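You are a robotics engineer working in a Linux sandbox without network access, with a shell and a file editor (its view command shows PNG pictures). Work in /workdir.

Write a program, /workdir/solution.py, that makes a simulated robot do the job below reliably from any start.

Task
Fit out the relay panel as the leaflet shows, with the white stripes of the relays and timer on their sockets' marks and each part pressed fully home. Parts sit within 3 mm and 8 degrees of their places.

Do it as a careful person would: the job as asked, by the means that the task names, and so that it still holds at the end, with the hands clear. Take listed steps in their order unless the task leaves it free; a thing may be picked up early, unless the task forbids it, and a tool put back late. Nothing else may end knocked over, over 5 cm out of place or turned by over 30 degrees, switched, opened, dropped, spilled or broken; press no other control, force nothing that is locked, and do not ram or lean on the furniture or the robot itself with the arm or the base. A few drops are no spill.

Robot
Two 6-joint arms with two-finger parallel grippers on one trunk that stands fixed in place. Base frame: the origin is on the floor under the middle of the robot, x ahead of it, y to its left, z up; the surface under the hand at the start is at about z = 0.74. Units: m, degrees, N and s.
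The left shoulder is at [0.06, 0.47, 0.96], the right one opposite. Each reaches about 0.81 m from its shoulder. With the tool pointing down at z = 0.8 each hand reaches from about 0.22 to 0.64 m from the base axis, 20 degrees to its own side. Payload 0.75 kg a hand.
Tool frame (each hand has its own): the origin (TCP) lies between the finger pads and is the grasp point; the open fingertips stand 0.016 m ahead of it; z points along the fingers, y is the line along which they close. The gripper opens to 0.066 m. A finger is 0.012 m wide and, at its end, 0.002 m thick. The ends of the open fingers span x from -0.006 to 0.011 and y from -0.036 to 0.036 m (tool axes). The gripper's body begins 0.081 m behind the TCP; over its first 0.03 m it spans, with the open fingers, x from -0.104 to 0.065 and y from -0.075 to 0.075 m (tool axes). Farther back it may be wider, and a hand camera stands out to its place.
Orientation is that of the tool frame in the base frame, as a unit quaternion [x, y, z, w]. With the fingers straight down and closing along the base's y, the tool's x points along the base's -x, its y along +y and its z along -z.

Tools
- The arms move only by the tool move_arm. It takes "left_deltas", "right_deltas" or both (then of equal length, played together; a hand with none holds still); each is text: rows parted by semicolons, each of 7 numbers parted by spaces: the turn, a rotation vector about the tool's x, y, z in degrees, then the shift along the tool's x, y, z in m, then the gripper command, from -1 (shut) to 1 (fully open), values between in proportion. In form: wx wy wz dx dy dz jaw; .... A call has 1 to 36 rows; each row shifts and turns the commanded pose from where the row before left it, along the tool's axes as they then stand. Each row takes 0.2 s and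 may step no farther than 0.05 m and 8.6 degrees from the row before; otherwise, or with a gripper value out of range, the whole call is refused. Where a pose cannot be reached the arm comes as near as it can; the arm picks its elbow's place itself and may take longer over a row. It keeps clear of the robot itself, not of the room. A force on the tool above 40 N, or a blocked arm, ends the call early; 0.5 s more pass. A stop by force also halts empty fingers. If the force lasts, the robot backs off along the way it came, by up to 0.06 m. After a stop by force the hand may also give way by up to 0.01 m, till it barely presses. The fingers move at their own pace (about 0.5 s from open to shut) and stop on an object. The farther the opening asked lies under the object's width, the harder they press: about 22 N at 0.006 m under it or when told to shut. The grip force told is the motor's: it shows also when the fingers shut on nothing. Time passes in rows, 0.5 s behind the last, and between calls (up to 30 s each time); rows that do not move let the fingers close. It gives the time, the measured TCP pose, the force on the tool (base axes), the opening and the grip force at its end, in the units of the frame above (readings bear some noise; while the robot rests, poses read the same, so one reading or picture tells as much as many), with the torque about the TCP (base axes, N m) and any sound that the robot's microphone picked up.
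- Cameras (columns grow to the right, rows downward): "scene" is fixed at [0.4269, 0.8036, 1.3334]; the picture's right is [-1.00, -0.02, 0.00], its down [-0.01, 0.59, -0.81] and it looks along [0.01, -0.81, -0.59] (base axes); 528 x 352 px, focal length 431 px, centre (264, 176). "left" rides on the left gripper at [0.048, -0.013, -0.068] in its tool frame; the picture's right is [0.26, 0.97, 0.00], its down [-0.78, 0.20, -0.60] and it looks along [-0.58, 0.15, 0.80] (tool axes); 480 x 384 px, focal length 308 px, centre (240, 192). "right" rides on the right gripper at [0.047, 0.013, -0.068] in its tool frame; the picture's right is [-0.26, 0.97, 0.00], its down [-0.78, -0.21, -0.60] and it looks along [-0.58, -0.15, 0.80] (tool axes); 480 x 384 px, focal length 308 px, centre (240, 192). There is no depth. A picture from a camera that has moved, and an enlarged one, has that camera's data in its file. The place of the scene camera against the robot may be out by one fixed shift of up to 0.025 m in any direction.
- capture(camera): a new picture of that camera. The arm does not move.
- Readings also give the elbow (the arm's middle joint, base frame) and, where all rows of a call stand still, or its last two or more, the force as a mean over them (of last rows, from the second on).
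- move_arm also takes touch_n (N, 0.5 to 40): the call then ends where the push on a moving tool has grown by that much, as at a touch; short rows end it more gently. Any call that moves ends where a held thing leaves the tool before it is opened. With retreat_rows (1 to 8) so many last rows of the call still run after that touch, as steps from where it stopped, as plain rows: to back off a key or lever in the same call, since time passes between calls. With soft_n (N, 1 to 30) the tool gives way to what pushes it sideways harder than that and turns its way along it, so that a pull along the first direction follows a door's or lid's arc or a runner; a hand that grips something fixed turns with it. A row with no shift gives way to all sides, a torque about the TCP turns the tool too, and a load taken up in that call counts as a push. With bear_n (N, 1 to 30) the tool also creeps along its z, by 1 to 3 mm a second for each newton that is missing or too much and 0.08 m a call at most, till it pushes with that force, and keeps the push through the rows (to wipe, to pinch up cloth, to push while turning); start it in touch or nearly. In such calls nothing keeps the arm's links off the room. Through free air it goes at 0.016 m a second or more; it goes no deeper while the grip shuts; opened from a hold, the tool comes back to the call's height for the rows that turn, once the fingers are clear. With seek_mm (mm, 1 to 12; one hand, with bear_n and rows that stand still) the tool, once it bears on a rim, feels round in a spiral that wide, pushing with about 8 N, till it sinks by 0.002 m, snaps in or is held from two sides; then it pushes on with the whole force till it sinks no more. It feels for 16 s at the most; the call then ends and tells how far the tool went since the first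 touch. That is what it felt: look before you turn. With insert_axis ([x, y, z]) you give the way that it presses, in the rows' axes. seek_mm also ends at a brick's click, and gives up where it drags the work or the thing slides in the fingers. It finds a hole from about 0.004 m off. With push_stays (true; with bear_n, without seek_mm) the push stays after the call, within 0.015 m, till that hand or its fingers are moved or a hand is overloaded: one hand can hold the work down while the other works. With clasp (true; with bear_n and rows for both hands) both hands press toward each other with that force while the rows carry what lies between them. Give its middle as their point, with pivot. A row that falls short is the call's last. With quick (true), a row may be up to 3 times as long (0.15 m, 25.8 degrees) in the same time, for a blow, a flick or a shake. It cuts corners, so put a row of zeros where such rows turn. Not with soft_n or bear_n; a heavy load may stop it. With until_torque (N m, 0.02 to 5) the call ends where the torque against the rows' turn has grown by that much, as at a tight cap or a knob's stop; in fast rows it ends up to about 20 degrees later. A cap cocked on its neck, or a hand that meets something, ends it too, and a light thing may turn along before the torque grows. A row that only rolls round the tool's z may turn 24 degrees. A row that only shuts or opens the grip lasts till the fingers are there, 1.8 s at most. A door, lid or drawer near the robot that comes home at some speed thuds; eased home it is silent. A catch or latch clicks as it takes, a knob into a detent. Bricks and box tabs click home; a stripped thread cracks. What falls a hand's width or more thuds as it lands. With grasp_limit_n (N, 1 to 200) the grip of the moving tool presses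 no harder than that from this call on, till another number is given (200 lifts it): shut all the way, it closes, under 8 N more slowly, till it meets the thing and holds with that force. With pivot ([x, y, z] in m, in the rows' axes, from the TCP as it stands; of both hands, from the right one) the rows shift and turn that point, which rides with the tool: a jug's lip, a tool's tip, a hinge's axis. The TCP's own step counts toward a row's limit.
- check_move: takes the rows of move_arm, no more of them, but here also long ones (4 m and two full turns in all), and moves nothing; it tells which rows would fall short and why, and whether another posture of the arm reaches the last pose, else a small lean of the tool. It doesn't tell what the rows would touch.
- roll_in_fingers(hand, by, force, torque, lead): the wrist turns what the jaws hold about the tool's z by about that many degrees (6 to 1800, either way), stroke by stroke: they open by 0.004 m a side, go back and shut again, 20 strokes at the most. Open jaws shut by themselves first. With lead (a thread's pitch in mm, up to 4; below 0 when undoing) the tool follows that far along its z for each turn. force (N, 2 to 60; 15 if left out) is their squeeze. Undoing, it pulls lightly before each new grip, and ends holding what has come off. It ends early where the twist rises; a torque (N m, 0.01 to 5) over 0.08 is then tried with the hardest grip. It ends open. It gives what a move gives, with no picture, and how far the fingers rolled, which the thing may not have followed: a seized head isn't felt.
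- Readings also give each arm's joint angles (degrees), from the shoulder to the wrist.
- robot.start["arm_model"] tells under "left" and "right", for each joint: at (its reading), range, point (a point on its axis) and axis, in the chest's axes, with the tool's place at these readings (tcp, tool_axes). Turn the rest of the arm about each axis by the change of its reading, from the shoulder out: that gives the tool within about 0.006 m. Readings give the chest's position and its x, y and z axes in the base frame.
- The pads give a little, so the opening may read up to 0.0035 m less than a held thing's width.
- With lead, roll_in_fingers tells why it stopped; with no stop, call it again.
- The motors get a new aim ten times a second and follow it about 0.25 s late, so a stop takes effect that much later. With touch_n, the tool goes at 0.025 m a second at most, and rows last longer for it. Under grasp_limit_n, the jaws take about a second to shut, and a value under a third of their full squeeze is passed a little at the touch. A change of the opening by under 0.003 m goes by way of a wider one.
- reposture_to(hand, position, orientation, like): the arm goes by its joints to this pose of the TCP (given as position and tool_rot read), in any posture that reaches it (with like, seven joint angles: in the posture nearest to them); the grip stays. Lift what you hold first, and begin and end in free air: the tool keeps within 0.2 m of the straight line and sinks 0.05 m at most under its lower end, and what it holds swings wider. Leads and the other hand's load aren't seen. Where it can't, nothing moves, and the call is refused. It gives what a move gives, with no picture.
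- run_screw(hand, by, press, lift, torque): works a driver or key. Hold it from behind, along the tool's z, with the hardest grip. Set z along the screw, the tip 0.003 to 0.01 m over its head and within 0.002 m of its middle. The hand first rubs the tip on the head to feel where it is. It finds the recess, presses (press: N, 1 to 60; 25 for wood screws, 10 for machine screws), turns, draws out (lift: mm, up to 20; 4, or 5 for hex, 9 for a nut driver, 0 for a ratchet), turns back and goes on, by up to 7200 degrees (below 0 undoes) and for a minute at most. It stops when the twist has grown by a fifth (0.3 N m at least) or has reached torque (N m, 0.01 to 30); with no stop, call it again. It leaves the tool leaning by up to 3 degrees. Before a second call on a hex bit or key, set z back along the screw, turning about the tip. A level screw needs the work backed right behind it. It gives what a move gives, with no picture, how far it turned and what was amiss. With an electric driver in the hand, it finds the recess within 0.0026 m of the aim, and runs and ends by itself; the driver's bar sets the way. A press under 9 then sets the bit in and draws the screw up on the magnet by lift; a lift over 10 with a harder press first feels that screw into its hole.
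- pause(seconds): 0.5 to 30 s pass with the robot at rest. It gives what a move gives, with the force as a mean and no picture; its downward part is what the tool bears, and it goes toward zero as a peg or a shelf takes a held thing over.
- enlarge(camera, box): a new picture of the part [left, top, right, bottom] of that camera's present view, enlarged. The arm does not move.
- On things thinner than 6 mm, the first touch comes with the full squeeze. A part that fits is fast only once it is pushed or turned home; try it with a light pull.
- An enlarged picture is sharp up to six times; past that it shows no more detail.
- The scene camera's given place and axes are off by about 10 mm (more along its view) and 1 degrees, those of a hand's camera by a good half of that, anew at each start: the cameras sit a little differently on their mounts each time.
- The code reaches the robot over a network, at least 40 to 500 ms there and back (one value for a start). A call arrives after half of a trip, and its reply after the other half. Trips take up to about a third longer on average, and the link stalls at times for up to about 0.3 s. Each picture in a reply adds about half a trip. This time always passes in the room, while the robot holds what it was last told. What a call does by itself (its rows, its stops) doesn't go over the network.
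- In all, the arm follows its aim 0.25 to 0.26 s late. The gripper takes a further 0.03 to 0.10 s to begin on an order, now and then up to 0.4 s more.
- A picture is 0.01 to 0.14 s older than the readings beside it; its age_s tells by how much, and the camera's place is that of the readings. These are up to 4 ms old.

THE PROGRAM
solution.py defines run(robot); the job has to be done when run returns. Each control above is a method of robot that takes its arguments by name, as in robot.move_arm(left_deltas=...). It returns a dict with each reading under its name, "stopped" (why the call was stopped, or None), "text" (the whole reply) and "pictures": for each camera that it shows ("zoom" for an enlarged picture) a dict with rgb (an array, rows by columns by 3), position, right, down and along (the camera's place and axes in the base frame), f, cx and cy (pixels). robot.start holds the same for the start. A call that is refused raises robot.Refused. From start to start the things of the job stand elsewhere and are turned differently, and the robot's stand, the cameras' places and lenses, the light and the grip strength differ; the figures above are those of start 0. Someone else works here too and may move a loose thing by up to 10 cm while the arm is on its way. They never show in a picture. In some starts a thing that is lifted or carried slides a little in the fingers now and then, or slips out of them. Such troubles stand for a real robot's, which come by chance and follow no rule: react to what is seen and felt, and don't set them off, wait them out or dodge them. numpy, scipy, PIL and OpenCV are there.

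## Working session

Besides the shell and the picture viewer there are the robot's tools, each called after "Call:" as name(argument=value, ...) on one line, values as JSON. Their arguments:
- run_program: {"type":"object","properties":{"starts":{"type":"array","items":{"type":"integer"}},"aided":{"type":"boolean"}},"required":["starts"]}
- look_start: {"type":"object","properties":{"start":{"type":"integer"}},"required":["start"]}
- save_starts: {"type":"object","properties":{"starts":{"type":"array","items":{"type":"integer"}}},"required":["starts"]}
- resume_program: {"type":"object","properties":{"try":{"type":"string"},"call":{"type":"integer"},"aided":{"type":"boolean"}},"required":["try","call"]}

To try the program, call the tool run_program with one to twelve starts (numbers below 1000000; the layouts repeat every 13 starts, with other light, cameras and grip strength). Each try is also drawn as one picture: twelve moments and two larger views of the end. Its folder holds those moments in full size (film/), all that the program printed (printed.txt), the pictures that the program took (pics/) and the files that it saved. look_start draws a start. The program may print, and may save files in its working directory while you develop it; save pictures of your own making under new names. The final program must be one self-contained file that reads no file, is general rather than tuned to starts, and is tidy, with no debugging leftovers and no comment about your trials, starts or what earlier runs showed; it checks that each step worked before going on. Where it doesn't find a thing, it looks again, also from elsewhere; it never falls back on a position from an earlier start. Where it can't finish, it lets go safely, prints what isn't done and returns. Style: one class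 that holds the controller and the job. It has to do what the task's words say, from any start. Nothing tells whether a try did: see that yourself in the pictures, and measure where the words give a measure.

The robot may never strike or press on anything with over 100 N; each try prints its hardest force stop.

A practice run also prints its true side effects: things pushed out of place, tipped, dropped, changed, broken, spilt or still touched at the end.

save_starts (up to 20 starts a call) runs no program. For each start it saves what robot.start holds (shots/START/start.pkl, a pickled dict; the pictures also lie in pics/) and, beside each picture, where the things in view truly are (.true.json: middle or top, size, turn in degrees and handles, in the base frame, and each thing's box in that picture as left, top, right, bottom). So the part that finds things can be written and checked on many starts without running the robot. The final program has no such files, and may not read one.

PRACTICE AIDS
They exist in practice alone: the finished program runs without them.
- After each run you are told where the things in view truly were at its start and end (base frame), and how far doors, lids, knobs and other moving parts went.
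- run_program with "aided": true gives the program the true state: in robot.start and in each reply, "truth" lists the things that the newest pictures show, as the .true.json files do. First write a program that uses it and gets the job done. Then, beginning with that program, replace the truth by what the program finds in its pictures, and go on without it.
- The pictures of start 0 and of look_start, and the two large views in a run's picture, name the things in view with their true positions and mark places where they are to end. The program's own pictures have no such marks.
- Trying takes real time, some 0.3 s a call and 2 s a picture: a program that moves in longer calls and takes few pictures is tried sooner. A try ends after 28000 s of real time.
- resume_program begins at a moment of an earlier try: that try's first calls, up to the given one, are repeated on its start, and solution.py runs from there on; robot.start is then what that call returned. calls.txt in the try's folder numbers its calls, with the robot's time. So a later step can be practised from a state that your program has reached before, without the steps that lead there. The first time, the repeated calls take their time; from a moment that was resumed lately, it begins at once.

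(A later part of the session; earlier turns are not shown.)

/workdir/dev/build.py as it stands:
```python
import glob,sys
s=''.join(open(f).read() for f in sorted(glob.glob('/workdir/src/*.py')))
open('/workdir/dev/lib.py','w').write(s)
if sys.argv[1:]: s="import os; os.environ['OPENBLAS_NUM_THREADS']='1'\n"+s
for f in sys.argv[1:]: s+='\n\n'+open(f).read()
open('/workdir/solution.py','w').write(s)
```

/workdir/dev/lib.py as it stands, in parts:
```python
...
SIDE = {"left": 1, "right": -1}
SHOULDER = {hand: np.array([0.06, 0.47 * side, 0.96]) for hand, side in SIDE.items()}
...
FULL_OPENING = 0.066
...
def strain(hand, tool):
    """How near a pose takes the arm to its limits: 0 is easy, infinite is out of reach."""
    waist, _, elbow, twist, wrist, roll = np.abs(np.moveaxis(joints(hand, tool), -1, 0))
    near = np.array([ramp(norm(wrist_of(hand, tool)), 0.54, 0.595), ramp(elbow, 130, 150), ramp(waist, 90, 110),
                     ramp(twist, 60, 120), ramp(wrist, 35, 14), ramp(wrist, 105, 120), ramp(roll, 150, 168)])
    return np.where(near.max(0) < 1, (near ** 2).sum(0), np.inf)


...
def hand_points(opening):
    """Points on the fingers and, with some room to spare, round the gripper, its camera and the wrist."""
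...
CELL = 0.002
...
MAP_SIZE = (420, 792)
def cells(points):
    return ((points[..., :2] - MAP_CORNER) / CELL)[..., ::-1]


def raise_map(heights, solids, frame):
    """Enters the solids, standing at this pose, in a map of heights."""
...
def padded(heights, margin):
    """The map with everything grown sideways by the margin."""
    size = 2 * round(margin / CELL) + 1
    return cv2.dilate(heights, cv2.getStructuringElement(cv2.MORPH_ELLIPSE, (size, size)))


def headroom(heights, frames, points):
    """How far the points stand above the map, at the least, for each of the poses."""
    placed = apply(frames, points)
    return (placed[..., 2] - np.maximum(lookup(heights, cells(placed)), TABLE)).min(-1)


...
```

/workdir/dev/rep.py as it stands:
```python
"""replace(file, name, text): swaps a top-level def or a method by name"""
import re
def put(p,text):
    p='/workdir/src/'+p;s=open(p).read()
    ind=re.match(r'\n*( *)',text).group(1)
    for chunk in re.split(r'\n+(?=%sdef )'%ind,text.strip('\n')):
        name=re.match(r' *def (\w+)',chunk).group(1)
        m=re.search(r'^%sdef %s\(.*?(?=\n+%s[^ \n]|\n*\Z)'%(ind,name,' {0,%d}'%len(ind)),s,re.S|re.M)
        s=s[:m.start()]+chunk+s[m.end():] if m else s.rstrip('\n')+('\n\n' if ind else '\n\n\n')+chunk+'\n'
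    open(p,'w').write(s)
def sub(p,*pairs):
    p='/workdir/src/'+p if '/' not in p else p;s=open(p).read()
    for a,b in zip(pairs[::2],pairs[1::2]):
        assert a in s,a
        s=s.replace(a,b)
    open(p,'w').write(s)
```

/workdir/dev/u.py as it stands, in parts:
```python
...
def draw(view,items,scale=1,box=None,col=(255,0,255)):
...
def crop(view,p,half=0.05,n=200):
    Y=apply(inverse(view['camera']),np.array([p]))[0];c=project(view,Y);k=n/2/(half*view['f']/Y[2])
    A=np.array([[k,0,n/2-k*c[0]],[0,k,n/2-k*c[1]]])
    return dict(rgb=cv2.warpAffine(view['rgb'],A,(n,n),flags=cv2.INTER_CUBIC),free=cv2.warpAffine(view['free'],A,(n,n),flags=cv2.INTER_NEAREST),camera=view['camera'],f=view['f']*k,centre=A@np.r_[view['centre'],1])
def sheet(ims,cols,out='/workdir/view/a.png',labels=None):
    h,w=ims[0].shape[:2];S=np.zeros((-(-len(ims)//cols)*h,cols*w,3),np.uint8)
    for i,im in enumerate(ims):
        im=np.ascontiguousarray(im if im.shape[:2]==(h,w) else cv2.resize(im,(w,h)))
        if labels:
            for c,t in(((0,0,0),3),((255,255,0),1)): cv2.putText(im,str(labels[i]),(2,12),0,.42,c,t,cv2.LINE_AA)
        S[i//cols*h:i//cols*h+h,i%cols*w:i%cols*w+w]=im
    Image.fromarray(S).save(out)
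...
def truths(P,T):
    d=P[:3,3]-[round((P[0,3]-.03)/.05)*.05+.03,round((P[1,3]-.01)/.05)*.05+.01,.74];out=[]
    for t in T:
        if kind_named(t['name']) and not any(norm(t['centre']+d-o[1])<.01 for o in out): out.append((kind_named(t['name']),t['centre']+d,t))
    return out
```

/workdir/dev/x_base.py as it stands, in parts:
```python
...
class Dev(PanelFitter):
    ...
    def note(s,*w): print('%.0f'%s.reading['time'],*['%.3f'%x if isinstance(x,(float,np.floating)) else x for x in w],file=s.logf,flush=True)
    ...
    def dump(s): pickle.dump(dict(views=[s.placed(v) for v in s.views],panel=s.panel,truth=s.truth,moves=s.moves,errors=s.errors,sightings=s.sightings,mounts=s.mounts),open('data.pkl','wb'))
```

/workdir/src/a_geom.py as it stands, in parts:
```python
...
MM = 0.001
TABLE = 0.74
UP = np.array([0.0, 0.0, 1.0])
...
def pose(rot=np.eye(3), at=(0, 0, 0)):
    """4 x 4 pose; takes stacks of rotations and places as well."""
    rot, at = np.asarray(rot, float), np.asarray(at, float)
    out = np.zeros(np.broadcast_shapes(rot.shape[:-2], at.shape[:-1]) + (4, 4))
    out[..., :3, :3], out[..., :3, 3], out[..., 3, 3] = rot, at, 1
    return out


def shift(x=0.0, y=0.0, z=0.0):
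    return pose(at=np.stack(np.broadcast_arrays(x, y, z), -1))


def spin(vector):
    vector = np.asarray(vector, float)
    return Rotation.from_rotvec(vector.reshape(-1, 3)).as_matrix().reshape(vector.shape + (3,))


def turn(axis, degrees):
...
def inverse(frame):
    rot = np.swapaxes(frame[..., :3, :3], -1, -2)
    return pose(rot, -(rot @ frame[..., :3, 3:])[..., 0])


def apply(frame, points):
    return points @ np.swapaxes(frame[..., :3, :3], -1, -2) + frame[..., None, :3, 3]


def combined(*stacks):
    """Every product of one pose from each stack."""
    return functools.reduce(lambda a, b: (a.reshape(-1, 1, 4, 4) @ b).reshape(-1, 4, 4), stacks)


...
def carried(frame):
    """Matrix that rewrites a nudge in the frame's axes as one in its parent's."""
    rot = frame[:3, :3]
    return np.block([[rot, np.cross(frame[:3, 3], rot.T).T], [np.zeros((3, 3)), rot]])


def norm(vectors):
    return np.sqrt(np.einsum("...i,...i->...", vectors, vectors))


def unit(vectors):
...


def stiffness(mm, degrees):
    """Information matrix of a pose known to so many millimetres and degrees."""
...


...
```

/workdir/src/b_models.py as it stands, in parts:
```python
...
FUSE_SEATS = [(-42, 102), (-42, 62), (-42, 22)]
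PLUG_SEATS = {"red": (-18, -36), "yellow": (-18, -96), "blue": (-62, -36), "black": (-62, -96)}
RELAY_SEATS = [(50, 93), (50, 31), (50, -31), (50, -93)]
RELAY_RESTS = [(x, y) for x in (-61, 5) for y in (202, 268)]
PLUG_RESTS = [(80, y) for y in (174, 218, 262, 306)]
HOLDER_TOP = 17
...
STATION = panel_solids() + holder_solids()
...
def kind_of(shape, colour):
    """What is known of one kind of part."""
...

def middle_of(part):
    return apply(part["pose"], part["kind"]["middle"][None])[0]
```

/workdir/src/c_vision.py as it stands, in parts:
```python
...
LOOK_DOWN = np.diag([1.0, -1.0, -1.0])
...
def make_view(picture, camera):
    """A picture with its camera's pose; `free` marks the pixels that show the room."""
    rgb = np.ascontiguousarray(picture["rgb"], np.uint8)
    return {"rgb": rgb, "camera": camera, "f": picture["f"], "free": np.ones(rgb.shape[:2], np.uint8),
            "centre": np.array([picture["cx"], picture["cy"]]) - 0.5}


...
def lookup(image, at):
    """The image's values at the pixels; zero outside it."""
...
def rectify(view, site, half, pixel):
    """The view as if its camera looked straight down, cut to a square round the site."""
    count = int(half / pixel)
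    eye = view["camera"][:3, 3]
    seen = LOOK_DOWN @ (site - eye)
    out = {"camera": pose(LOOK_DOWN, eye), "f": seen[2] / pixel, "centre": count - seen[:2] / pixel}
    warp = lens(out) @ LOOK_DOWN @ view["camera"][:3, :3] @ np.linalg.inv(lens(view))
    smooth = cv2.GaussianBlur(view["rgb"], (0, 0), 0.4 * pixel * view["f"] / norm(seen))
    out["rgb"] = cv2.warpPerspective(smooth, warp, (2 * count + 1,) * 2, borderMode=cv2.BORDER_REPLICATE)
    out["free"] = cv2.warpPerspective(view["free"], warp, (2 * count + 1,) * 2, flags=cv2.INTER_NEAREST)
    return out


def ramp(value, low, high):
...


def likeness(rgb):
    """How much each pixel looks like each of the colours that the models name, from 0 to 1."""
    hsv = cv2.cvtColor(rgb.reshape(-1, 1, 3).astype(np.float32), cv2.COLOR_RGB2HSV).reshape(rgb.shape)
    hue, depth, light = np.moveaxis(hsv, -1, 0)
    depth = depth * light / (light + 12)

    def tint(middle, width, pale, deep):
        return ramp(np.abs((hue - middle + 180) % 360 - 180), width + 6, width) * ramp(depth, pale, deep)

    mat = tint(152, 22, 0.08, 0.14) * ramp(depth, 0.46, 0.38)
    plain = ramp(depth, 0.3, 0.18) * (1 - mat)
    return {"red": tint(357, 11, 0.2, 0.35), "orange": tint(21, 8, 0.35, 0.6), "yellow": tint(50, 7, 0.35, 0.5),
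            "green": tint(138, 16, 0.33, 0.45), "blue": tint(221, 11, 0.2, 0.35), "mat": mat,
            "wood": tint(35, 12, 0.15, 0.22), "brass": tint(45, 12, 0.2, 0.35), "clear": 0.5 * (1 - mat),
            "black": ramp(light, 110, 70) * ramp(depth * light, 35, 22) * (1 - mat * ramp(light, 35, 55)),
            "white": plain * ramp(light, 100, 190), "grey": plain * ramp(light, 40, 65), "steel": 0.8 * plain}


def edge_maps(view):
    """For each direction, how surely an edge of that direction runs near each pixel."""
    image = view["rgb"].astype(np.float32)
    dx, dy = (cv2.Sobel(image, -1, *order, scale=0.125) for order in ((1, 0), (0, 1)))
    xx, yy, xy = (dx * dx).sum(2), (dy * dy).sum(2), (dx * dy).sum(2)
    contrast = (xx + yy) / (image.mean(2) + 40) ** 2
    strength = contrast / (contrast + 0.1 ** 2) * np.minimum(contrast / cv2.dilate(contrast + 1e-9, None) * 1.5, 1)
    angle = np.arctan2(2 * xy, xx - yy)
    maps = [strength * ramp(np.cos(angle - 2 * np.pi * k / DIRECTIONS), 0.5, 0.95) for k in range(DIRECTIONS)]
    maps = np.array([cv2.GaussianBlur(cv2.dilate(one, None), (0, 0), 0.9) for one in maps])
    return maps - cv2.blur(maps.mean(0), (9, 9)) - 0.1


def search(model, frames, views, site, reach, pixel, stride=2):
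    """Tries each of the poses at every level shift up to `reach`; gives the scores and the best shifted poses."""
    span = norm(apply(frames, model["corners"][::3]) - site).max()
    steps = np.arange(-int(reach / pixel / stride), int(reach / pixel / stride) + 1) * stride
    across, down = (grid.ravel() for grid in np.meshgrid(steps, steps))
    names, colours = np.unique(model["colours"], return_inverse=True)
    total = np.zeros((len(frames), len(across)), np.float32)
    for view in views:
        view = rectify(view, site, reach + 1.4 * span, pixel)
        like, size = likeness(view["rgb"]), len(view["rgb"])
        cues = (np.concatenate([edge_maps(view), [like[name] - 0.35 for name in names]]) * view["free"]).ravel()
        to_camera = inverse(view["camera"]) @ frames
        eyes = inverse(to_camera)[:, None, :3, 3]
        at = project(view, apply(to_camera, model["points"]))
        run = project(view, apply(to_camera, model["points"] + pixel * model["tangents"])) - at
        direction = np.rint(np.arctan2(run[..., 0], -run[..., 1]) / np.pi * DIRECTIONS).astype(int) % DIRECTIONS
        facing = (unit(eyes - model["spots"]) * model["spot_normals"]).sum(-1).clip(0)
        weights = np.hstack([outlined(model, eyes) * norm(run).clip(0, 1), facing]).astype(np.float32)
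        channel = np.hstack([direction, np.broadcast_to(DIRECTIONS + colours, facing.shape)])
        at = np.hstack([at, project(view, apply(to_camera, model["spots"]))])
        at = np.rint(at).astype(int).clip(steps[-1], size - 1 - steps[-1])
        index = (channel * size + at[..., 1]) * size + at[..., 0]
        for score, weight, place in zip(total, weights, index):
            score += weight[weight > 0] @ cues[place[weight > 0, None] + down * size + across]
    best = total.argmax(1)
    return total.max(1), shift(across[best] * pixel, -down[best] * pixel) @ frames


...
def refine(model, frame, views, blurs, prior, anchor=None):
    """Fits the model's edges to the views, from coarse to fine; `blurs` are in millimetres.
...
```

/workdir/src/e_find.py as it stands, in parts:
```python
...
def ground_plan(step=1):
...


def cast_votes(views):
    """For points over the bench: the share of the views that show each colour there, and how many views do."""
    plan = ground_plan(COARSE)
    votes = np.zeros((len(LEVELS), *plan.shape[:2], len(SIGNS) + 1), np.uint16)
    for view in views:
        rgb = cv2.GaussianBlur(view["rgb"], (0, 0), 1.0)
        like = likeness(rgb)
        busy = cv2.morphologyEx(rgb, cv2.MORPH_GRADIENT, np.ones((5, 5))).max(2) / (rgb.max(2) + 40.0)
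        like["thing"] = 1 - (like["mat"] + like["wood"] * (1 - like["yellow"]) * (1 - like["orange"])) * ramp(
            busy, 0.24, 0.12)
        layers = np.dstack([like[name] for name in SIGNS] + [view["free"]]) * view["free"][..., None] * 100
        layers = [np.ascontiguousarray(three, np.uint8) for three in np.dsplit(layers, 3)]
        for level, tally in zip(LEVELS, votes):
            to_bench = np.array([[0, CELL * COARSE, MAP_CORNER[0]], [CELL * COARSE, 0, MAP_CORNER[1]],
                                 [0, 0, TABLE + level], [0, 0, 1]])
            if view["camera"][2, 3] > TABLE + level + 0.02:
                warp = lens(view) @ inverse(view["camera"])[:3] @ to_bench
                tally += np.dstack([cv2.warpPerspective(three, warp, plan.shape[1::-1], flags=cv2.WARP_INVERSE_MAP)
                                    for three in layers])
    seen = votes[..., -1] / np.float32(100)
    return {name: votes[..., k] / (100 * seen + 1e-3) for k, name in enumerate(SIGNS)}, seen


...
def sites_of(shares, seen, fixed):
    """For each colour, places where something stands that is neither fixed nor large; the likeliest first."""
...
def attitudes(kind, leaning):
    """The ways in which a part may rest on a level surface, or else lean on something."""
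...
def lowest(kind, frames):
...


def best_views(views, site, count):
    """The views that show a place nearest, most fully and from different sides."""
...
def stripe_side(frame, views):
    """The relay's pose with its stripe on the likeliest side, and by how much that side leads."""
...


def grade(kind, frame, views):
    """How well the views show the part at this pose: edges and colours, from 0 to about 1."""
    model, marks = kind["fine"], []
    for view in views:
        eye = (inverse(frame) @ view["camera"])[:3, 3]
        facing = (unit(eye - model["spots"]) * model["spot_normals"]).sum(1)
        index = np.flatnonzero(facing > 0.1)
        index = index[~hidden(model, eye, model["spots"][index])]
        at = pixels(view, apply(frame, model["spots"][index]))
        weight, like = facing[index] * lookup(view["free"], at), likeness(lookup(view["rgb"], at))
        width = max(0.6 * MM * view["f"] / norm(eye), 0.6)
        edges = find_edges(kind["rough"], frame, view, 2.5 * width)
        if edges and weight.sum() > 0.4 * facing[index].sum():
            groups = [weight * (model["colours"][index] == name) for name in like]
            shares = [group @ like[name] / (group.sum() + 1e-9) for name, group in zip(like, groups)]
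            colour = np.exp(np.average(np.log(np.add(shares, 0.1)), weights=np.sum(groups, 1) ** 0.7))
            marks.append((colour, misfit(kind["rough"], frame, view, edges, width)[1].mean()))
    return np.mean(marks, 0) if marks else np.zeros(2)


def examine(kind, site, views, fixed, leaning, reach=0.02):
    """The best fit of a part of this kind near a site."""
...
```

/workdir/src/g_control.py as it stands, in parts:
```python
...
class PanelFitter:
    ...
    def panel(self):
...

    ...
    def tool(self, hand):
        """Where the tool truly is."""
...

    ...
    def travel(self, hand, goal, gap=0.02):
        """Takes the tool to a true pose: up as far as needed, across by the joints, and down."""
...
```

```bash
cd /workdir && cat > src/f_grasp.py <<'E'


# ---------------------------------------------------------------- planning grasps

PAD = np.array([3.5, 0, 11]) * MM
PLAY = 0.008
REGRASP = 3.0


@functools.cache
def grasps_of(shape):
    """Tool poses in a part's frame, the widths that they grip, their costs, and their extra costs at the seat."""
    if shape == "fuse":
        grips = [((x, 0, 0), 0, 13.7, abs(x) / 30, 0) for x in (-7, 0, 7)] + [((0, 0, 0), 90, 50.7, 1, np.inf)]
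    elif shape == "cover":
        grips = [((0, 0, 30.5), 0, 12, 0, 0), ((0, 0, 30.5), 90, 30, 0.3, 0), ((0, 0, 14), 0, 27.9, 0.8, np.inf)]
    elif shape == "plug":
        grips = [((0, 0, 13), 90, 13, 0, 0), ((0, 0, 13), 0, 31, 0.2, 0)]
        grips += [((0, y, 13), 90, 13, 1, np.inf) for y in (-8, 8)]
    else:
        grips = [((0, 0, z), yaw, 32.8, cost, 0) for z, cost in ((30, 0), (41, 0.2)) for yaw in range(0, 360, 90)]
        grips += [(turn("z", yaw)[:3, :3] @ (x, 0, z), yaw, 32.8, 1, np.inf)
                  for x in (-9, 9) for z in (20, 38) for yaw in range(0, 360, 90)]
    tilts = np.arange(-60, 61, 6) if shape == "fuse" else np.arange(-180, 180, 6)
    tools = np.concatenate([pose(at=np.multiply(point, MM)) @ turn("z", yaw) @ turn("y", 180 + tilts) @ pose(at=-PAD)
                            for point, yaw, *_ in grips])
    widths, costs, at_seat = np.repeat([grip[2:] for grip in grips], len(tilts), 0).T
    return tools, widths * MM, costs, at_seat


def alike(kind, frame):
    """The poses in which the part fills the same room and serves the same."""
    if kind["shape"] == "fuse":
        level = frame @ turn("x", np.degrees(np.arctan2(-frame[2, 1], frame[2, 2])))
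        return combined(level, turn("x", np.arange(-48, 49, 8)), turn("z", [0, 180]))
    return frame @ turn("z", [0] if kind["shape"] == "relay" else [0, 180])


def margins_of(heights):
    """The map grown by wider and wider margins, each with the cost of coming within it."""
    things = np.where(heights > TABLE + MM, heights, 0)
    return [(padded(things, side * MM) + above * MM, cost)
            for side, above, cost in ((8, 5, 0.3), (4, 3, 1.0), (2, 1, 3.0), (0, 0, np.inf))]


def crowding(margins, tools, openings):
    """The cost of how near the hand comes to things at each of the poses."""
    costs = np.zeros(len(tools))
    for opening in np.unique(openings):
        points, index = hand_points(opening).astype(np.float32), np.flatnonzero(openings == opening)
        for some in np.array_split(index, len(index) // 500 + 1):
            placed = apply(tools[some].astype(np.float32), points)
            column, row = np.moveaxis(np.rint(cells(placed)).astype(int), -1, 0)
            cell = row.clip(0, MAP_SIZE[0] - 1) * MAP_SIZE[1] + column.clip(0, MAP_SIZE[1] - 1)
            for heights, cost in margins:
                costs[some[(placed[..., 2] < heights.ravel()[cell]).any(1)]] = cost
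            costs[some[placed[..., 2].min(1) < TABLE - MM]] = np.inf
    return costs


def effort(hand, margins, tools, openings):
    """The cost of taking the hand to each of the poses; infinite where it can't go."""
    costs = np.full(tools.shape[:-2], np.inf)
    openings = np.broadcast_to(openings, costs.shape)
    upright = (tools[..., 2, 2] < -0.3) & (openings <= FULL_OPENING)
    costs[upright] = 1.5 * strain(hand, tools[upright]) + 2 * (1 + tools[upright][:, 2, 2])
    within = np.isfinite(costs)
    costs[within] += crowding(margins, tools[within], openings[within])
    return costs


def efforts(kind, frames, margins, extra=0.0):
    """The effort for each hand, each of the part's poses and each grasp."""
    tools, widths = grasps_of(kind["shape"])[:2]
    openings = widths + PLAY + np.reshape(extra, (-1, 1))
    return np.array([effort(hand, margins, frames[:, None] @ tools, openings) for hand in SIDE])


def pick_options(part, margins):
    """The cost of each hand's each grasp on a loose part, the tool's pose for it and the opening it needs.

    Where nothing better is left, the jaws may meet the part somewhat askew.
    """
    kind, middle = part["kind"], pose(at=middle_of(part))
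    tools, widths, own, _ = grasps_of(kind["shape"])
    skews, same = np.array([0, -10, 10, -20, 20]), alike(kind, part["pose"])
    frames = combined(middle @ turn("z", skews) @ inverse(middle), same)
    skews = np.repeat(np.abs(skews), len(same))
    costs = efforts(kind, frames, margins, skews * 0.4 * MM) + skews[:, None] * 0.15
    best = costs.argmin(1)
    return costs.min(1) + own, frames[best] @ tools, widths + PLAY + skews[best] * 0.4 * MM


def rests_for(kind, panel, heights):
    """Poses in which a part may be set down in between, and the cost of each."""
    plan, yaws = ground_plan(), turn("z", np.arange(0, 360, 30))
    room = cv2.distanceTransform((heights < TABLE + MM).astype(np.uint8), cv2.DIST_L2, 3) * CELL
    room = np.minimum(room, plan[..., 0] - BENCH_EDGE - 0.02)
    reaches = [norm(plan - SHOULDER[hand][:2]) for hand in SIDE]
    spots = []
    for far in (np.maximum(*reaches), np.abs(reaches[0] - 0.48), np.abs(reaches[1] - 0.48)):
        worth = 4 * np.minimum(room, 0.05) + np.minimum(room, 0.09) - far - 0.3 * norm(plan - panel[:2, 3])
        spots.append(plan[np.unravel_index(worth.argmax(), worth.shape)])
    ways = [(np.eye(4), 0.5 if kind["shape"] in ("fuse", "cover") else 2.5)]
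    if kind["shape"] == "cover":
        ways += [(turn("x", side), 1) for side in (-90, 90)]
    elif kind["shape"] != "fuse":
        ways += [(turn("y", 90) @ turn("z", side), 1) for side in range(0, 360, 90 if kind["shape"] == "relay" else 180)]
    rests = [(shift(*spot, TABLE - lowest(kind, way)) @ yaw @ way, cost)
             for spot in spots for way, cost in ways for yaw in yaws]
    holes, turns = {"relay": (RELAY_RESTS, range(0, 360, 15)), "plug": (PLUG_RESTS, (90, 270))}.get(
        kind["shape"], ((), ()))
    for x, y in holes:
        hole = panel @ shift(x * MM, y * MM, HOLDER_TOP * MM)
        if heights[norm(plan - hole[:2, 3]) < 0.028].max() < hole[2, 3] + MM:
            rests += [(hole @ turn("z", angle), 0.5) for angle in turns]
    return tuple(map(np.array, zip(*rests)))


def onward_costs(kind, seat, rests, margins):
    """The cost of all the rest of the way to the seat: from each hand's each grasp, and from each rest."""
    own, at_seat = grasps_of(kind["shape"])[2:]
    from_grasp = efforts(kind, alike(kind, seat), margins, -0.003).min(1) + at_seat
    if rests is None:
        return from_grasp, None
    frames, from_rest = rests
    at_rest = efforts(kind, frames, margins)
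    for _ in range(3):
        from_rest = (at_rest + own + from_grasp[:, None]).min((0, 2)) + rests[1] + REGRASP
        from_grasp = np.minimum(from_grasp, (at_rest + from_rest[:, None]).min(1))
    return from_grasp, from_rest
E
cd dev && cat > t_exam.py <<'E'
from u import *
ims=[];L=[]
for k in sys.argv[1:]:
    P,V,T=pickle.load(open(f'sv/{k}.pkl','rb'));fx=raise_map(np.full(MAP_SIZE,TABLE,np.float32),STATION,P);parts=[]
    for kd,p,t in truths(P,T):
        t0=time.time();f=examine(kd,p,V,fx,False)
        if f is None: print('none',t['name']);continue
        g=None
        if f['grade']<.6:
            g=examine(kd,p,V,fx,True)
            if g['grade']>f['grade']: f=g
        parts.append((kd['shape'],kd['colour'],f['pose']))
        print(k,kd['colour'][:3]+kd['shape'][0].upper(),'%.2f'%f['grade'],f['marks'],(middle_of(f)-p)*1e3,'tilt %.0f/%s'%(np.degrees(np.arccos(f['pose'][2,2].clip(-1,1))),t['tilt']),'%.1fs'%(time.time()-t0),'L'*(g is f))
        v=best_views(V,p,1)[0];ims.append(draw(crop(v,p,.045,130),[(kd['rough'],f['pose'])]));L.append('%s %.2f'%(k,f['grade']))
    pickle.dump((P,parts),open(f'sv/{k}.parts','wb'))
sheet(ims,14,labels=L)
E
python3 t_exam.py 39 40 48
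```

```text
39 bluR 0.81 [0.83 0.69] [-0.46  0.65  0.95] tilt 0/0 0.2s 
39 oraR 0.72 [0.7  0.72] [0.44 1.24 0.36] tilt 0/0 0.2s 
39 bluR 0.80 [0.79 0.71] [3.26 2.31 1.9 ] tilt 3/0 0.2s 
39 greR 0.93 [0.99 0.67] [ 0.87 -0.04  1.17] tilt 61/59 1.2s L
39 greF 0.82 [0.82 0.7 ] [-0.92  0.13 -1.13] tilt 1/169 0.1s 
39 greF 0.72 [0.74 0.69] [-1.06 -0.57 -2.48] tilt 16/0 0.1s 
39 redF 0.93 [0.94 0.69] [-1.67  0.01 -0.84] tilt 12/0 0.1s 
39 greC 1.03 [1.07 0.68] [-1.74  0.27 -0.24] tilt 1/0 0.2s 
39 greC 0.99 [1.07 0.66] [-2.45  0.35 -1.16] tilt 0/0 0.2s 
39 greC 1.01 [1.07 0.67] [-1.28  1.41 -1.05] tilt 1/0 0.2s 
39 redP 0.91 [0.85 0.74] [ 0.67  2.48 -0.1 ] tilt 1/0 0.1s 
39 yelP 0.80 [0.74 0.74] [-0.94  1.47  0.48] tilt 1/0 0.1s 
39 bluP 0.93 [0.85 0.75] [ 2.8  -0.55  1.54] tilt 1/0 0.1s 
39 blaP 0.79 [0.74 0.74] [ 0.33 -1.09  0.21] tilt 1/0 0.1s 
40 bluR 0.54 [0.64 0.62] [-0.86  0.2   0.6 ] tilt 90/90 1.0s 
40 oraR 0.75 [0.78 0.68] [-0.67  1.03 -1.03] tilt 90/90 0.2s 
40 bluR 0.67 [0.73 0.66] [0.13 0.19 1.41] tilt 1/0 0.2s 
40 greR 0.90 [0.91 0.7 ] [ 0.33 -0.68 -2.22] tilt 1/0 0.3s 
40 greF 0.52 [0.79 0.53] [-0.66 -0.57  0.84] tilt 5/101 0.2s L
40 greF 0.46 [0.57 0.6 ] [-1.72 -1.14 -1.83] tilt 2/0 0.2s L
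40 redF 0.73 [0.78 0.67] [-2.76  0.11 -2.32] tilt 19/0 0.1s 
40 greC 0.96 [1.03 0.66] [-1.97  0.29 -1.26] tilt 0/0 0.2s 
40 greC 0.80 [1.  0.6] [-1.26 -1.47 -1.75] tilt 2/0 0.2s 
40 greC 0.69 [1.01 0.54] [-0.71  0.61 -1.52] tilt 2/0 0.2s 
40 redP 0.94 [0.85 0.75] [ 0.41 -1.08 -1.56] tilt 1/0 0.1s 
40 bluP 0.78 [0.82 0.68] [ 0.36 -0.58 -2.29] tilt 1/0 0.1s 
40 blaP 0.60 [0.66 0.66] [ 0.13  0.1  -0.38] tilt 92/90 0.8s L
40 yelP 0.60 [0.87 0.55] [ 0.52 -0.53 -2.35] tilt 87/90 0.1s 
48 bluR 0.72 [0.64 0.77] [-2.06  0.55  1.15] tilt 90/90 0.2s 
48 oraR 0.86 [0.75 0.78] [-0.67 -0.73  2.15] tilt 1/0 0.2s 
48 bluR 0.96 [0.86 0.76] [0.02 0.2  1.87] tilt 0/0 0.2s 
48 greR 1.11 [0.99 0.76] [-0.69  0.22 -0.51] tilt 78/77 1.1s L
48 greF 0.83 [0.8  0.72] [0.4  0.01 0.06] tilt 11/12 0.1s 
48 greF 0.51 [0.69 0.57] [ 0.93 -3.72 -2.22] tilt 2/0 0.2s 
48 redF 0.85 [0.84 0.71] [ 0.51 -0.45  0.63] tilt 11/0 0.1s 
48 greC 0.93 [1.   0.66] [ 0.49 -0.25 -1.9 ] tilt 1/0 0.2s 
48 greC 1.00 [1.  0.7] [ 0.41 -0.45 -0.1 ] tilt 0/0 0.2s 
48 greC 0.86 [0.98 0.64] [ 0.92  0.48 -1.26] tilt 0/0 0.2s 
48 redP 0.96 [0.85 0.76] [ 0.23 -0.76  1.11] tilt 0/0 0.1s 
48 yelP 0.62 [0.59 0.73] [-0.46 -0.6   1.77] tilt 3/0 0.1s 
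48 bluP 1.07 [0.96 0.76] [-1.15  0.28 -0.21] tilt 77/74 0.1s 
48 blaP 0.94 [0.81 0.78] [-0.23  0.01 -0.41] tilt 0/0 0.1s 
```

View /workdir/view/a.png

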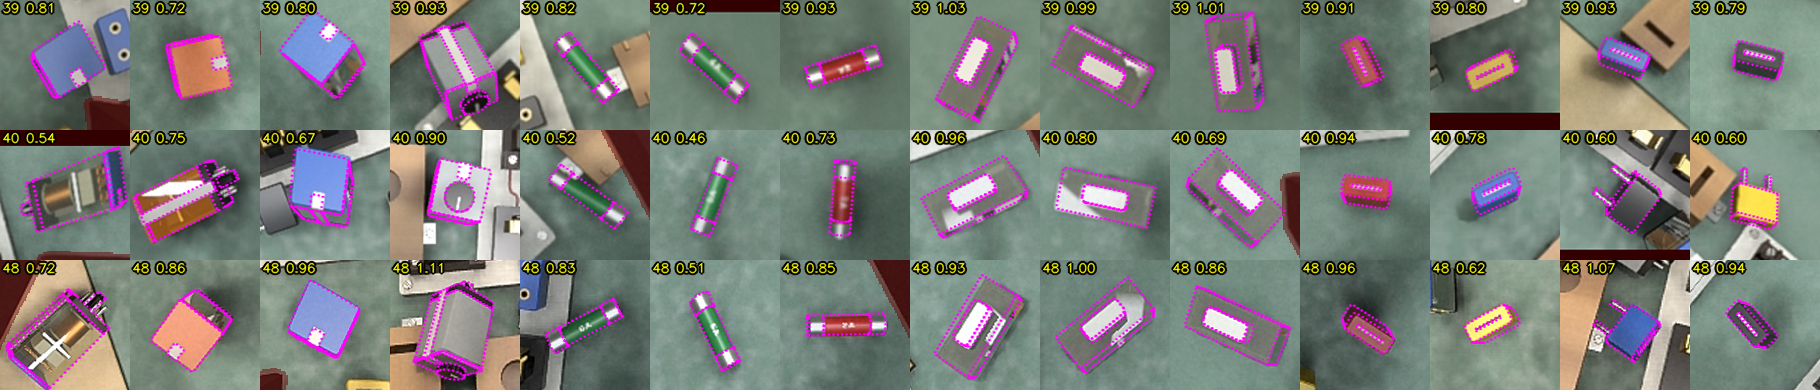

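```bash
cd /workdir/dev && cat > t_tmp.py <<'E'
from u import *
ims=[];L=[]
for k in '26 27 28 29 31 32 33 35 48'.split():
    P,V,T=pickle.load(open(f'sv/{k}.pkl','rb'))
    l=[v for v in V if v.get('hand')=='left'];r=[v for v in V if v.get('hand')=='right']
    for v in (l[len(l)//2],l[-3],r[len(r)//2],r[-3]): ims.append(cv2.resize(v['rgb'],(240,192),interpolation=cv2.INTER_AREA));L.append(k)
sheet(ims,8,labels=L)
E
python3 t_tmp.py
```

```text
(no output)
```

View /workdir/view/a.png

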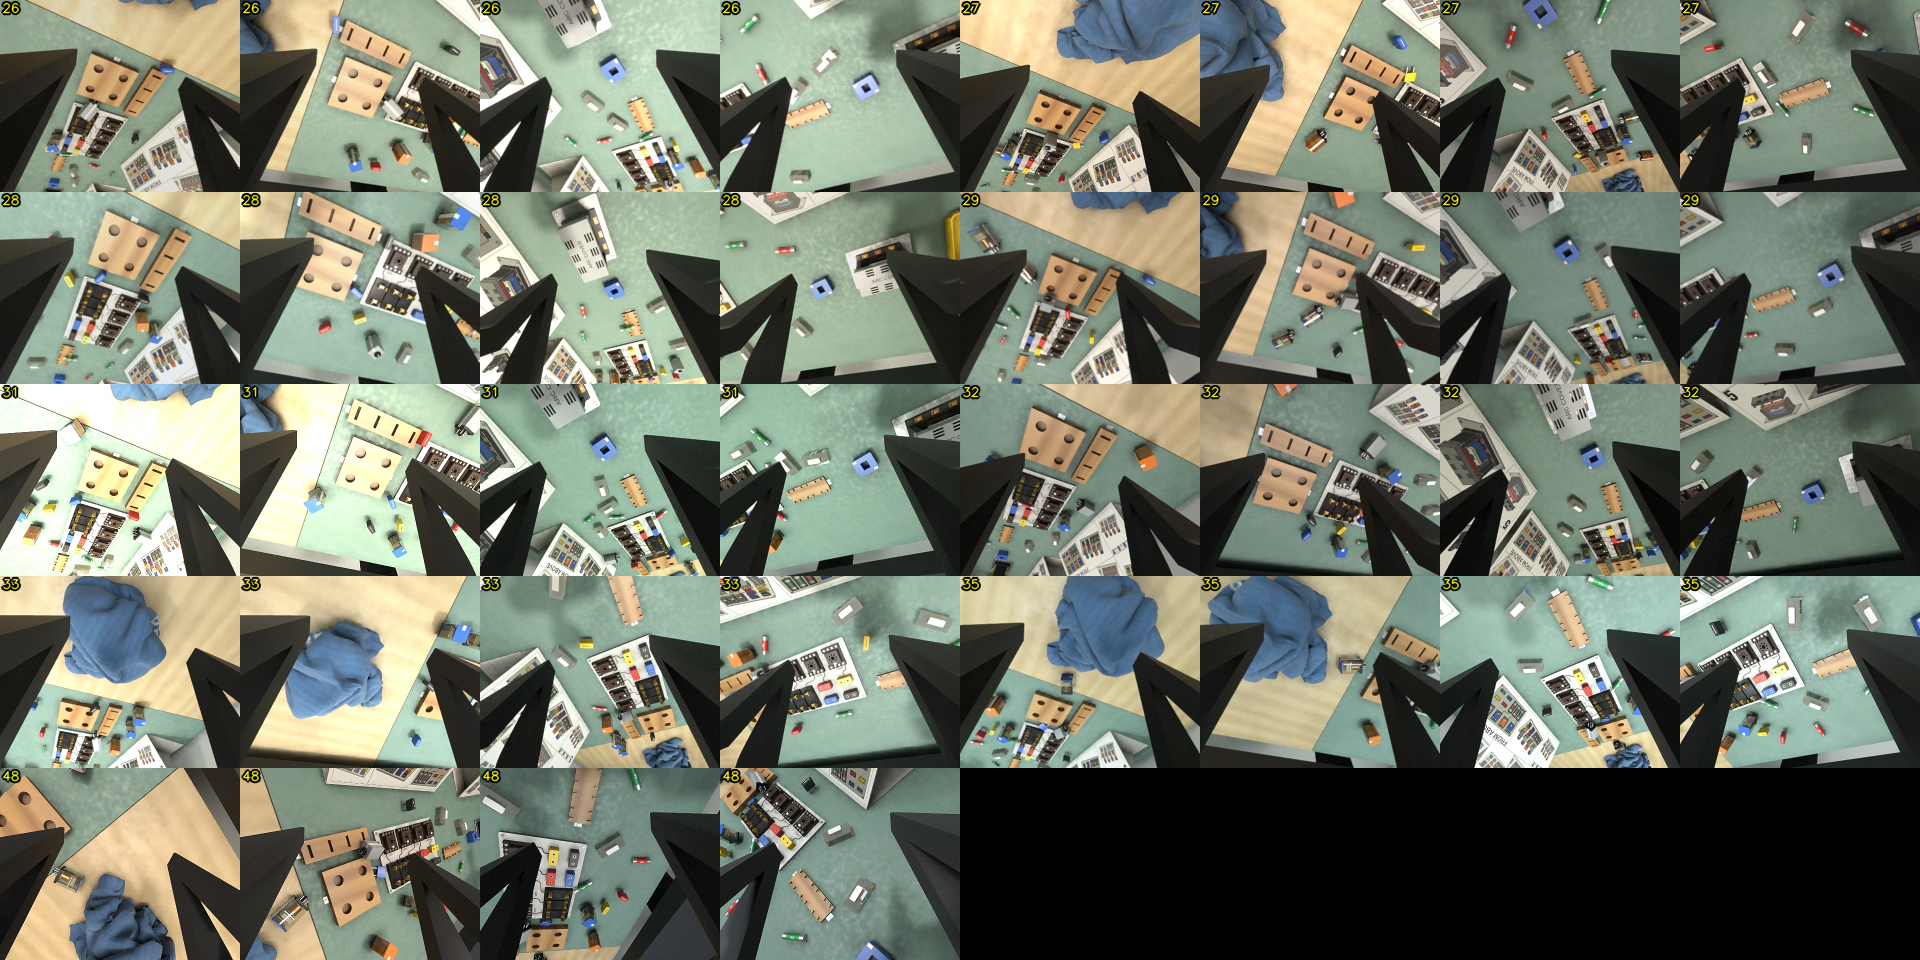

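```bash
cd /workdir && cat > dev/x_tmp.py <<'E'
def run(robot):
    s=Dev(robot);h='left';ims=[]
    for g in (s.tool(h),shift(0,.15,.05)@s.tool(h)):
      s.travel(h,g)
      for box in (None,[0,0,480,384],[0,0,480,160],[0,0,480,240],[90,0,390,240],[140,100,340,260]):
        p=robot.capture(camera=h)['pictures'][h] if box is None else robot.enlarge(camera=h,box=box)['pictures']['zoom']
        s.note(box,p['rgb'].shape,p['f'],p['rgb'].mean(),np.median(p['rgb']),(p['rgb'].max(2)>250).mean());ims.append(p['rgb'])
    pickle.dump(ims,open('data.pkl','wb'))
E
python3 dev/build.py dev/x_base.py dev/x_tmp.py
```

```text
(no output)
```

Call:
run_program(starts=[31], aided=true)

```text
start 31: the program ran to its end; ended at 9 s after 15 calls; force stops 0; side effects: none; picture: runs/014_start31/film.png
truly, at the start (base frame, m): blue topped relay middle [0.322, 0.125, 0.772], turned 57.0 degrees; orange relay middle [0.354, 0.022, 0.772], turned 92.0 degrees; blue topped relay middle [0.397, 0.39, 0.772], turned 51.0 degrees; grey timer middle [0.688, 0.125, 0.756], turned 177.0 degrees; green fuse middle [0.648, -0.148, 0.747], turned -70.0 degrees; green fuse middle [0.564, -0.107, 0.747], turned 65.0 degrees; red fuse middle [0.428, -0.045, 0.752], turned 104.0 degrees; clear fuse cover middle [0.562, -0.179, 0.758], turned 102.0 degrees; clear fuse cover middle [0.641, -0.079, 0.758], turned 178.0 degrees; clear fuse cover middle [0.544, -0.256, 0.758], turned 167.0 degrees; red link plug middle [0.618, 0.214, 0.762], turned 0.0 degrees; yellow link plug middle [0.383, 0.144, 0.759], turned 27.0 degrees; blue link plug middle [0.446, 0.204, 0.759], turned 46.0 degrees; black link plug middle [0.353, 0.222, 0.759], turned 50.0 degrees; new blue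 coil middle [0.485, -0.36, 0.753], turned -82.0 degrees
truly, at the end (base frame, m): blue topped relay middle [0.322, 0.125, 0.772], turned 57.0 degrees; orange relay middle [0.354, 0.022, 0.772], turned 92.0 degrees; blue topped relay middle [0.397, 0.39, 0.772], turned 51.0 degrees; grey timer middle [0.688, 0.125, 0.756], turned 177.0 degrees; green fuse middle [0.648, -0.148, 0.747], turned -70.0 degrees; green fuse middle [0.564, -0.107, 0.747], turned 65.0 degrees; red fuse middle [0.428, -0.045, 0.752], turned 104.0 degrees; clear fuse cover middle [0.562, -0.179, 0.758], turned 102.0 degrees; clear fuse cover middle [0.641, -0.079, 0.758], turned 178.0 degrees; clear fuse cover middle [0.544, -0.256, 0.758], turned 167.0 degrees; red link plug middle [0.618, 0.214, 0.762], turned 0.0 degrees; yellow link plug middle [0.383, 0.144, 0.759], turned 27.0 degrees; blue link plug middle [0.446, 0.204, 0.759], turned 46.0 degrees; black link plug middle [0.353, 0.222, 0.759], turned 50.0 degrees; new blue coil middle [0.485, -0.36, 0.753], turned -82.0 degrees; blue work shirt middle [0.517, 0.623, 0.784], its own corners (two of the hem, then the upper outer ends) [[0.423, 0.615, 0.744], [0.527, 0.642, 0.742], [0.436, 0.494, 0.752], [0.448, 0.682, 0.741]], the middle of its top edge [0.627, 0.591, 0.744], 12% lying open
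```

```bash
cd /workdir && cat runs/014*/log.txt
```

```text
3 None (384, 480, 3) 308.500 182.471 223.000 0.535
3 [0, 0, 480, 384] (384, 480, 3) 308.500 183.718 226.000 0.546
3 [0, 0, 480, 160] (384, 480, 3) 308.500 182.364 223.000 0.534
3 [0, 0, 480, 240] (384, 480, 3) 308.500 175.977 210.000 0.427
3 [90, 0, 390, 240] (384, 480, 3) 493.600 200.044 229.000 0.593
3 [140, 100, 340, 260] (384, 480, 3) 740.300 214.824 228.000 0.691
7 None (384, 480, 3) 308.500 188.591 231.000 0.617
7 [0, 0, 480, 384] (384, 480, 3) 308.500 193.006 242.000 0.638
7 [0, 0, 480, 160] (384, 480, 3) 308.500 184.000 220.000 0.559
7 [0, 0, 480, 240] (384, 480, 3) 308.500 181.763 215.000 0.482
7 [90, 0, 390, 240] (384, 480, 3) 493.600 208.399 241.000 0.694
7 [140, 100, 340, 260] (384, 480, 3) 740.300 213.289 233.000 0.687
```

```bash
cd /workdir/dev && python3 - <<'E'
from rep import *
sub('c_vision.py','''def likeness(rgb):
    """How much each pixel looks like each of the colours that the models name, from 0 to 1."""
''','''def colour_classes(rgb):
''','''def edge_maps(view):''','''@functools.cache
def burnt_classes():
    """Tables of the colour classes for a burnt-out picture, where a full channel may stand for a far brighter one."""
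    tables = colour_classes(np.moveaxis(np.mgrid[4:384:8, 4:384:8, 4:384:8], 0, -1))
    for axis in range(3):
        tables = {name: np.maximum.reduceat(table, range(32), axis) for name, table in tables.items()}
    return tables


def likeness(view, rgb):
    """How much each of these pixels of the view looks like each of the colours that the models name, from 0 to 1."""
    like = colour_classes(rgb)
    if view["burnt"]:
        full = rgb.max(-1) >= 248
        for name, table in burnt_classes().items():
            like[name][full] = table[tuple(rgb[full].T // 8)]
    return like


def edge_maps(view):''','''            "centre": np.array([picture["cx"], picture["cy"]]) - 0.5}''','''            "centre": np.array([picture["cx"], picture["cy"]]) - 0.5, "burnt": (rgb.max(2) >= 248).mean() > 0.2}''',
'''    out = {"camera": pose(LOOK_DOWN, eye),''','''    out = {**view, "camera": pose(LOOK_DOWN, eye),''','likeness(view["rgb"])','likeness(view, view["rgb"])')
sub('e_find.py','likeness(rgb)','likeness(view, rgb)','likeness(lookup(','likeness(view, lookup(')
put('e_find.py','''
def rested(kind, frame, fixed):
    """The pose put right where the part can only be flat on the bench, and how firmly a fit should keep to it."""
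    model = kind["fine"]
    ups = unit(frame[2:3, :3] * [0, 1, 1]) if kind["shape"] == "fuse" else np.vstack([np.eye(3), -np.eye(3)])
    up = frame[:3, :3] @ ups[np.argmax(ups @ frame[2, :3])]
    middle = apply(frame, kind["middle"][None])[0]
    under = lookup(fixed, cells(middle + 1.1 * (apply(frame, model["points"]) - middle)))
    if up[2] < 0.9 or under.max() > TABLE + MM:
        return frame, stiffness(3, 3)
    flat = pose(spin(unit(np.cross(up, UP)) * np.arccos(min(up[2], 1))), middle) @ pose(at=-middle) @ frame
    axes = carried(pose(flat[:3, :3]))
    return shift(z=TABLE - lowest(kind, flat)) @ flat, axes.T @ stiffness((3, 3, 0.4), (0.3, 0.3, 5)) @ axes


def fit_part(kind, frame, views, fixed, blurs=(2.5, 1.5, 0.8)):
    """The part as the views show it near this pose, with a grade from 0 to about 1."""
    frame = refine(kind["rough"], frame, views, blurs, stiffness(3, 5))[0]
    flat, prior = rested(kind, frame, fixed)
    if kind["shape"] == "relay":
        flat = stripe_side(refine(kind["rough"], flat, views, (1.2, 0.6), prior)[0], views)[0]
        prior = rested(kind, flat, fixed)[1]
    frame = refine(kind["fine"], flat, views, (1.2, 0.6, 0.3), prior)[0]
    colour, edges = grade(kind, frame, views)
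    gap = np.sort(headroom(fixed, frame @ pose(at=kind["rough"]["points"]), np.zeros((1, 3))))
    sunk, afloat = -gap[len(gap) // 8], headroom(fixed, frame, kind["fine"]["points"])
    likely = ramp(sunk, 0.012, 0.004) * ramp(afloat, 0.012, 0.004)
    return {"kind": kind, "pose": frame, "grade": 2 * colour * (edges - 0.2) * likely, "marks": np.r_[colour, edges, likely]}


def examine(kind, site, views, fixed, leaning, reach=0.022):
    """The best fit of a part of this kind near a site."""
    views = best_views(views, site, 5)
    if not views:
        return {"grade": 0}
    ways = attitudes(kind, leaning)
    near = fixed[norm(ground_plan() - site[:2]) < 0.03]
    floors = np.arange(near.min(), np.percentile(near, 70) + 0.003, 0.008)[:2 if leaning else 4]
    frames = combined(shift(*site[:2], floors), shift(z=-lowest(kind, ways)) @ ways)
    scores, frames = search(kind["rough"], frames, views[:4], np.r_[site[:2], floors[0] + 0.02], reach, 0.0018)
    fits, starts = [], []
    for frame in frames[np.argsort(-scores)[:40]]:
        middle = apply(frame, kind["middle"][None])[0]
        if len(fits) < 3 and all(norm(middle - at) + 0.02 * norm(frame[:3, 2] - axis) > 0.006 for at, axis in starts):
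            starts.append((middle, frame[:3, 2]))
            fits.append(fit_part(kind, frame, views, fixed))
    return max(fits, key=lambda fit: fit["grade"])


def overlap(a, b):
    """Whether two parts would take up the same room."""
    def inside(one, other):
        points = apply(inverse(other["pose"]) @ one["pose"], one["kind"]["rough"]["spots"])
        return np.any([(points @ normals.T < levels + 2 * MM).all(1)
                       for normals, levels, *_ in other["kind"]["rough"]["hulls"]], 0).mean()

    return max(inside(a, b), inside(b, a)) > 0.25


def find_parts(kinds, views, fixed, known=()):
    """Looks in the views for one part of each of the kinds, other than the known parts."""
    sites = sites_of(*cast_votes(views), fixed)
    fits, found = [], []
    for leaning, own, any_colour, enough in ((False, 8, 0, 0), (False, 16, 25, 0.65), (True, 4, 4, 0.55)):
        sure = [part for part in found if part["grade"] > enough]
        for kind in {id(kind): kind for kind in kinds}.values():
            if sum(part["kind"] is kind for part in sure) < sum(other is kind for other in kinds):
                first, second = ([site for site in sites[name] if all(
                    norm((site - middle_of(part))[:2]) > 0.025 for part in (*sure, *known))]
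                                 for name in (kind["colour"], "thing"))
                fits += [examine(kind, site, views, fixed, leaning) for site in first[:own] + second[:any_colour]]
        found = []
        for fit in sorted(fits, key=lambda fit: -fit["grade"]):
            if fit["grade"] > 0.3 and not any(overlap(fit, part) for part in (*found, *known)):
                if sum(part["kind"] is fit["kind"] for part in found) < sum(kind is fit["kind"] for kind in kinds):
                    found.append(fit)
    find_parts.fits = fits
    return found
''')
sub('b_models.py','''def middle_of(part):''','''def steps_of_job():
    """The kinds of part and their seats on the panel, in the leaflet's order."""
    steps = [("fuse", colour, at, 28.8) for colour, at in zip(("green", "green", "red"), FUSE_SEATS)]
    steps += [("cover", "grey", at, 17) for at in FUSE_SEATS]
    steps += [("plug", colour, at, 24.8) for colour, at in PLUG_SEATS.items()]
    steps += [("relay", colour, at, 24.2) for colour, at in zip(("blue", "orange", "blue", "grey"), RELAY_SEATS)]
    return [(kind_of(shape, colour), shift(x * MM, y * MM, z * MM)) for shape, colour, (x, y), z in steps]


def middle_of(part):''')
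s=open('u.py').read()
s=s.replace("return dict(rgb=cv2.warpAffine","return dict(burnt=view.get('burnt'),rgb=cv2.warpAffine")+'''
def load(k):
    P,V,T=pickle.load(open(f'/workdir/dev/sv/{k}.pkl','rb'))
    for v in V: v['burnt']=(v['rgb'].max(2)>=248).mean()>.2
    return P,V,T,raise_map(np.full(MAP_SIZE,TABLE,np.float32),STATION,P)
def nm(kd): return kd['colour'][:3]+kd['shape'][0].upper()
'''
open('u.py','w').write(s)
E
cat > t_find.py <<'E'
from u import *
ims=[];L=[]
for k in sys.argv[2:]:
    P,V,T,fx=load(k);t0=time.time();F=find_parts([a for a,b in steps_of_job()],V,fx);TT=truths(P,T)
    ok=lambda f:any(kd is f['kind'] and norm(middle_of(f)-p)<.008 for kd,p,t in TT)
    print(k,'%.0fs'%(time.time()-t0),len(TT),'found',sum(map(ok,F)),'low',' '.join('%s:%.2f%s'%(nm(f['kind']),f['grade'],'' if ok(f) else '(X)') for f in F if f['grade']<.65 or not ok(f)),'| missed',[nm(kd) for kd,p,t in TT if not any(kd is f['kind'] and norm(middle_of(f)-p)<.008 for f in F)])
    bad=[]
    for f in sorted([f for f in find_parts.fits if f['grade']>.3 and not ok(f)],key=lambda f:-f['grade']):
        if not any(g['kind'] is f['kind'] and overlap(f,g) for g in bad+[x for x in F if x is not f]): bad.append(f)
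    for f in bad[:5]+[f for f in F if ok(f)][-2:]:
        v=best_views(V,middle_of(f),1)
        if v: ims.append(draw(crop(v[0],middle_of(f),.045,130),[(f['kind']['rough'],f['pose'])]));L.append('%s %s %.2f %s'%(k,nm(f['kind']),f['grade'],'ok'*ok(f)))
    pickle.dump((P,[(f['kind']['shape'],f['kind']['colour'],f['pose']) for f in F]),open(f'sv/{k}.parts','wb'))
sheet(ims,14,labels=L,out='/workdir/view/%s.png'%sys.argv[1])
E
python3 t_find.py a 39 40 48 31 32 & python3 t_find.py b 28 29 33 35 ; wait
```

```text
28 53s 14 found 12 low greF:0.51 yelP:0.40 redF:0.36(X) | missed ['bluR', 'redF']
29 33s 14 found 12 low greR:0.70(X) greF:0.63 greF:0.52 bluR:0.51 bluR:0.32(X) | missed ['bluR', 'greR']
33 50s 14 found 14 low  | missed []
35 107s 14 found 13 low greR:0.68(X) yelP:0.61 bluR:0.55 blaP:0.51 oraR:0.45 | missed ['greR']
39 29s 14 found 14 low  | missed []
40 41s 14 found 14 low yelP:0.63 blaP:0.57 bluR:0.52 greF:0.50 greF:0.50 | missed []
48 49s 14 found 13 low yelP:0.62 | missed ['oraR']
31 164s 14 found 11 low blaP:0.75(X) bluR:0.60(X) redP:0.56 yelP:0.49 oraR:0.39 greR:0.37(X) | missed ['bluR', 'greR', 'blaP']
32 21s 14 found 14 low  | missed []
```

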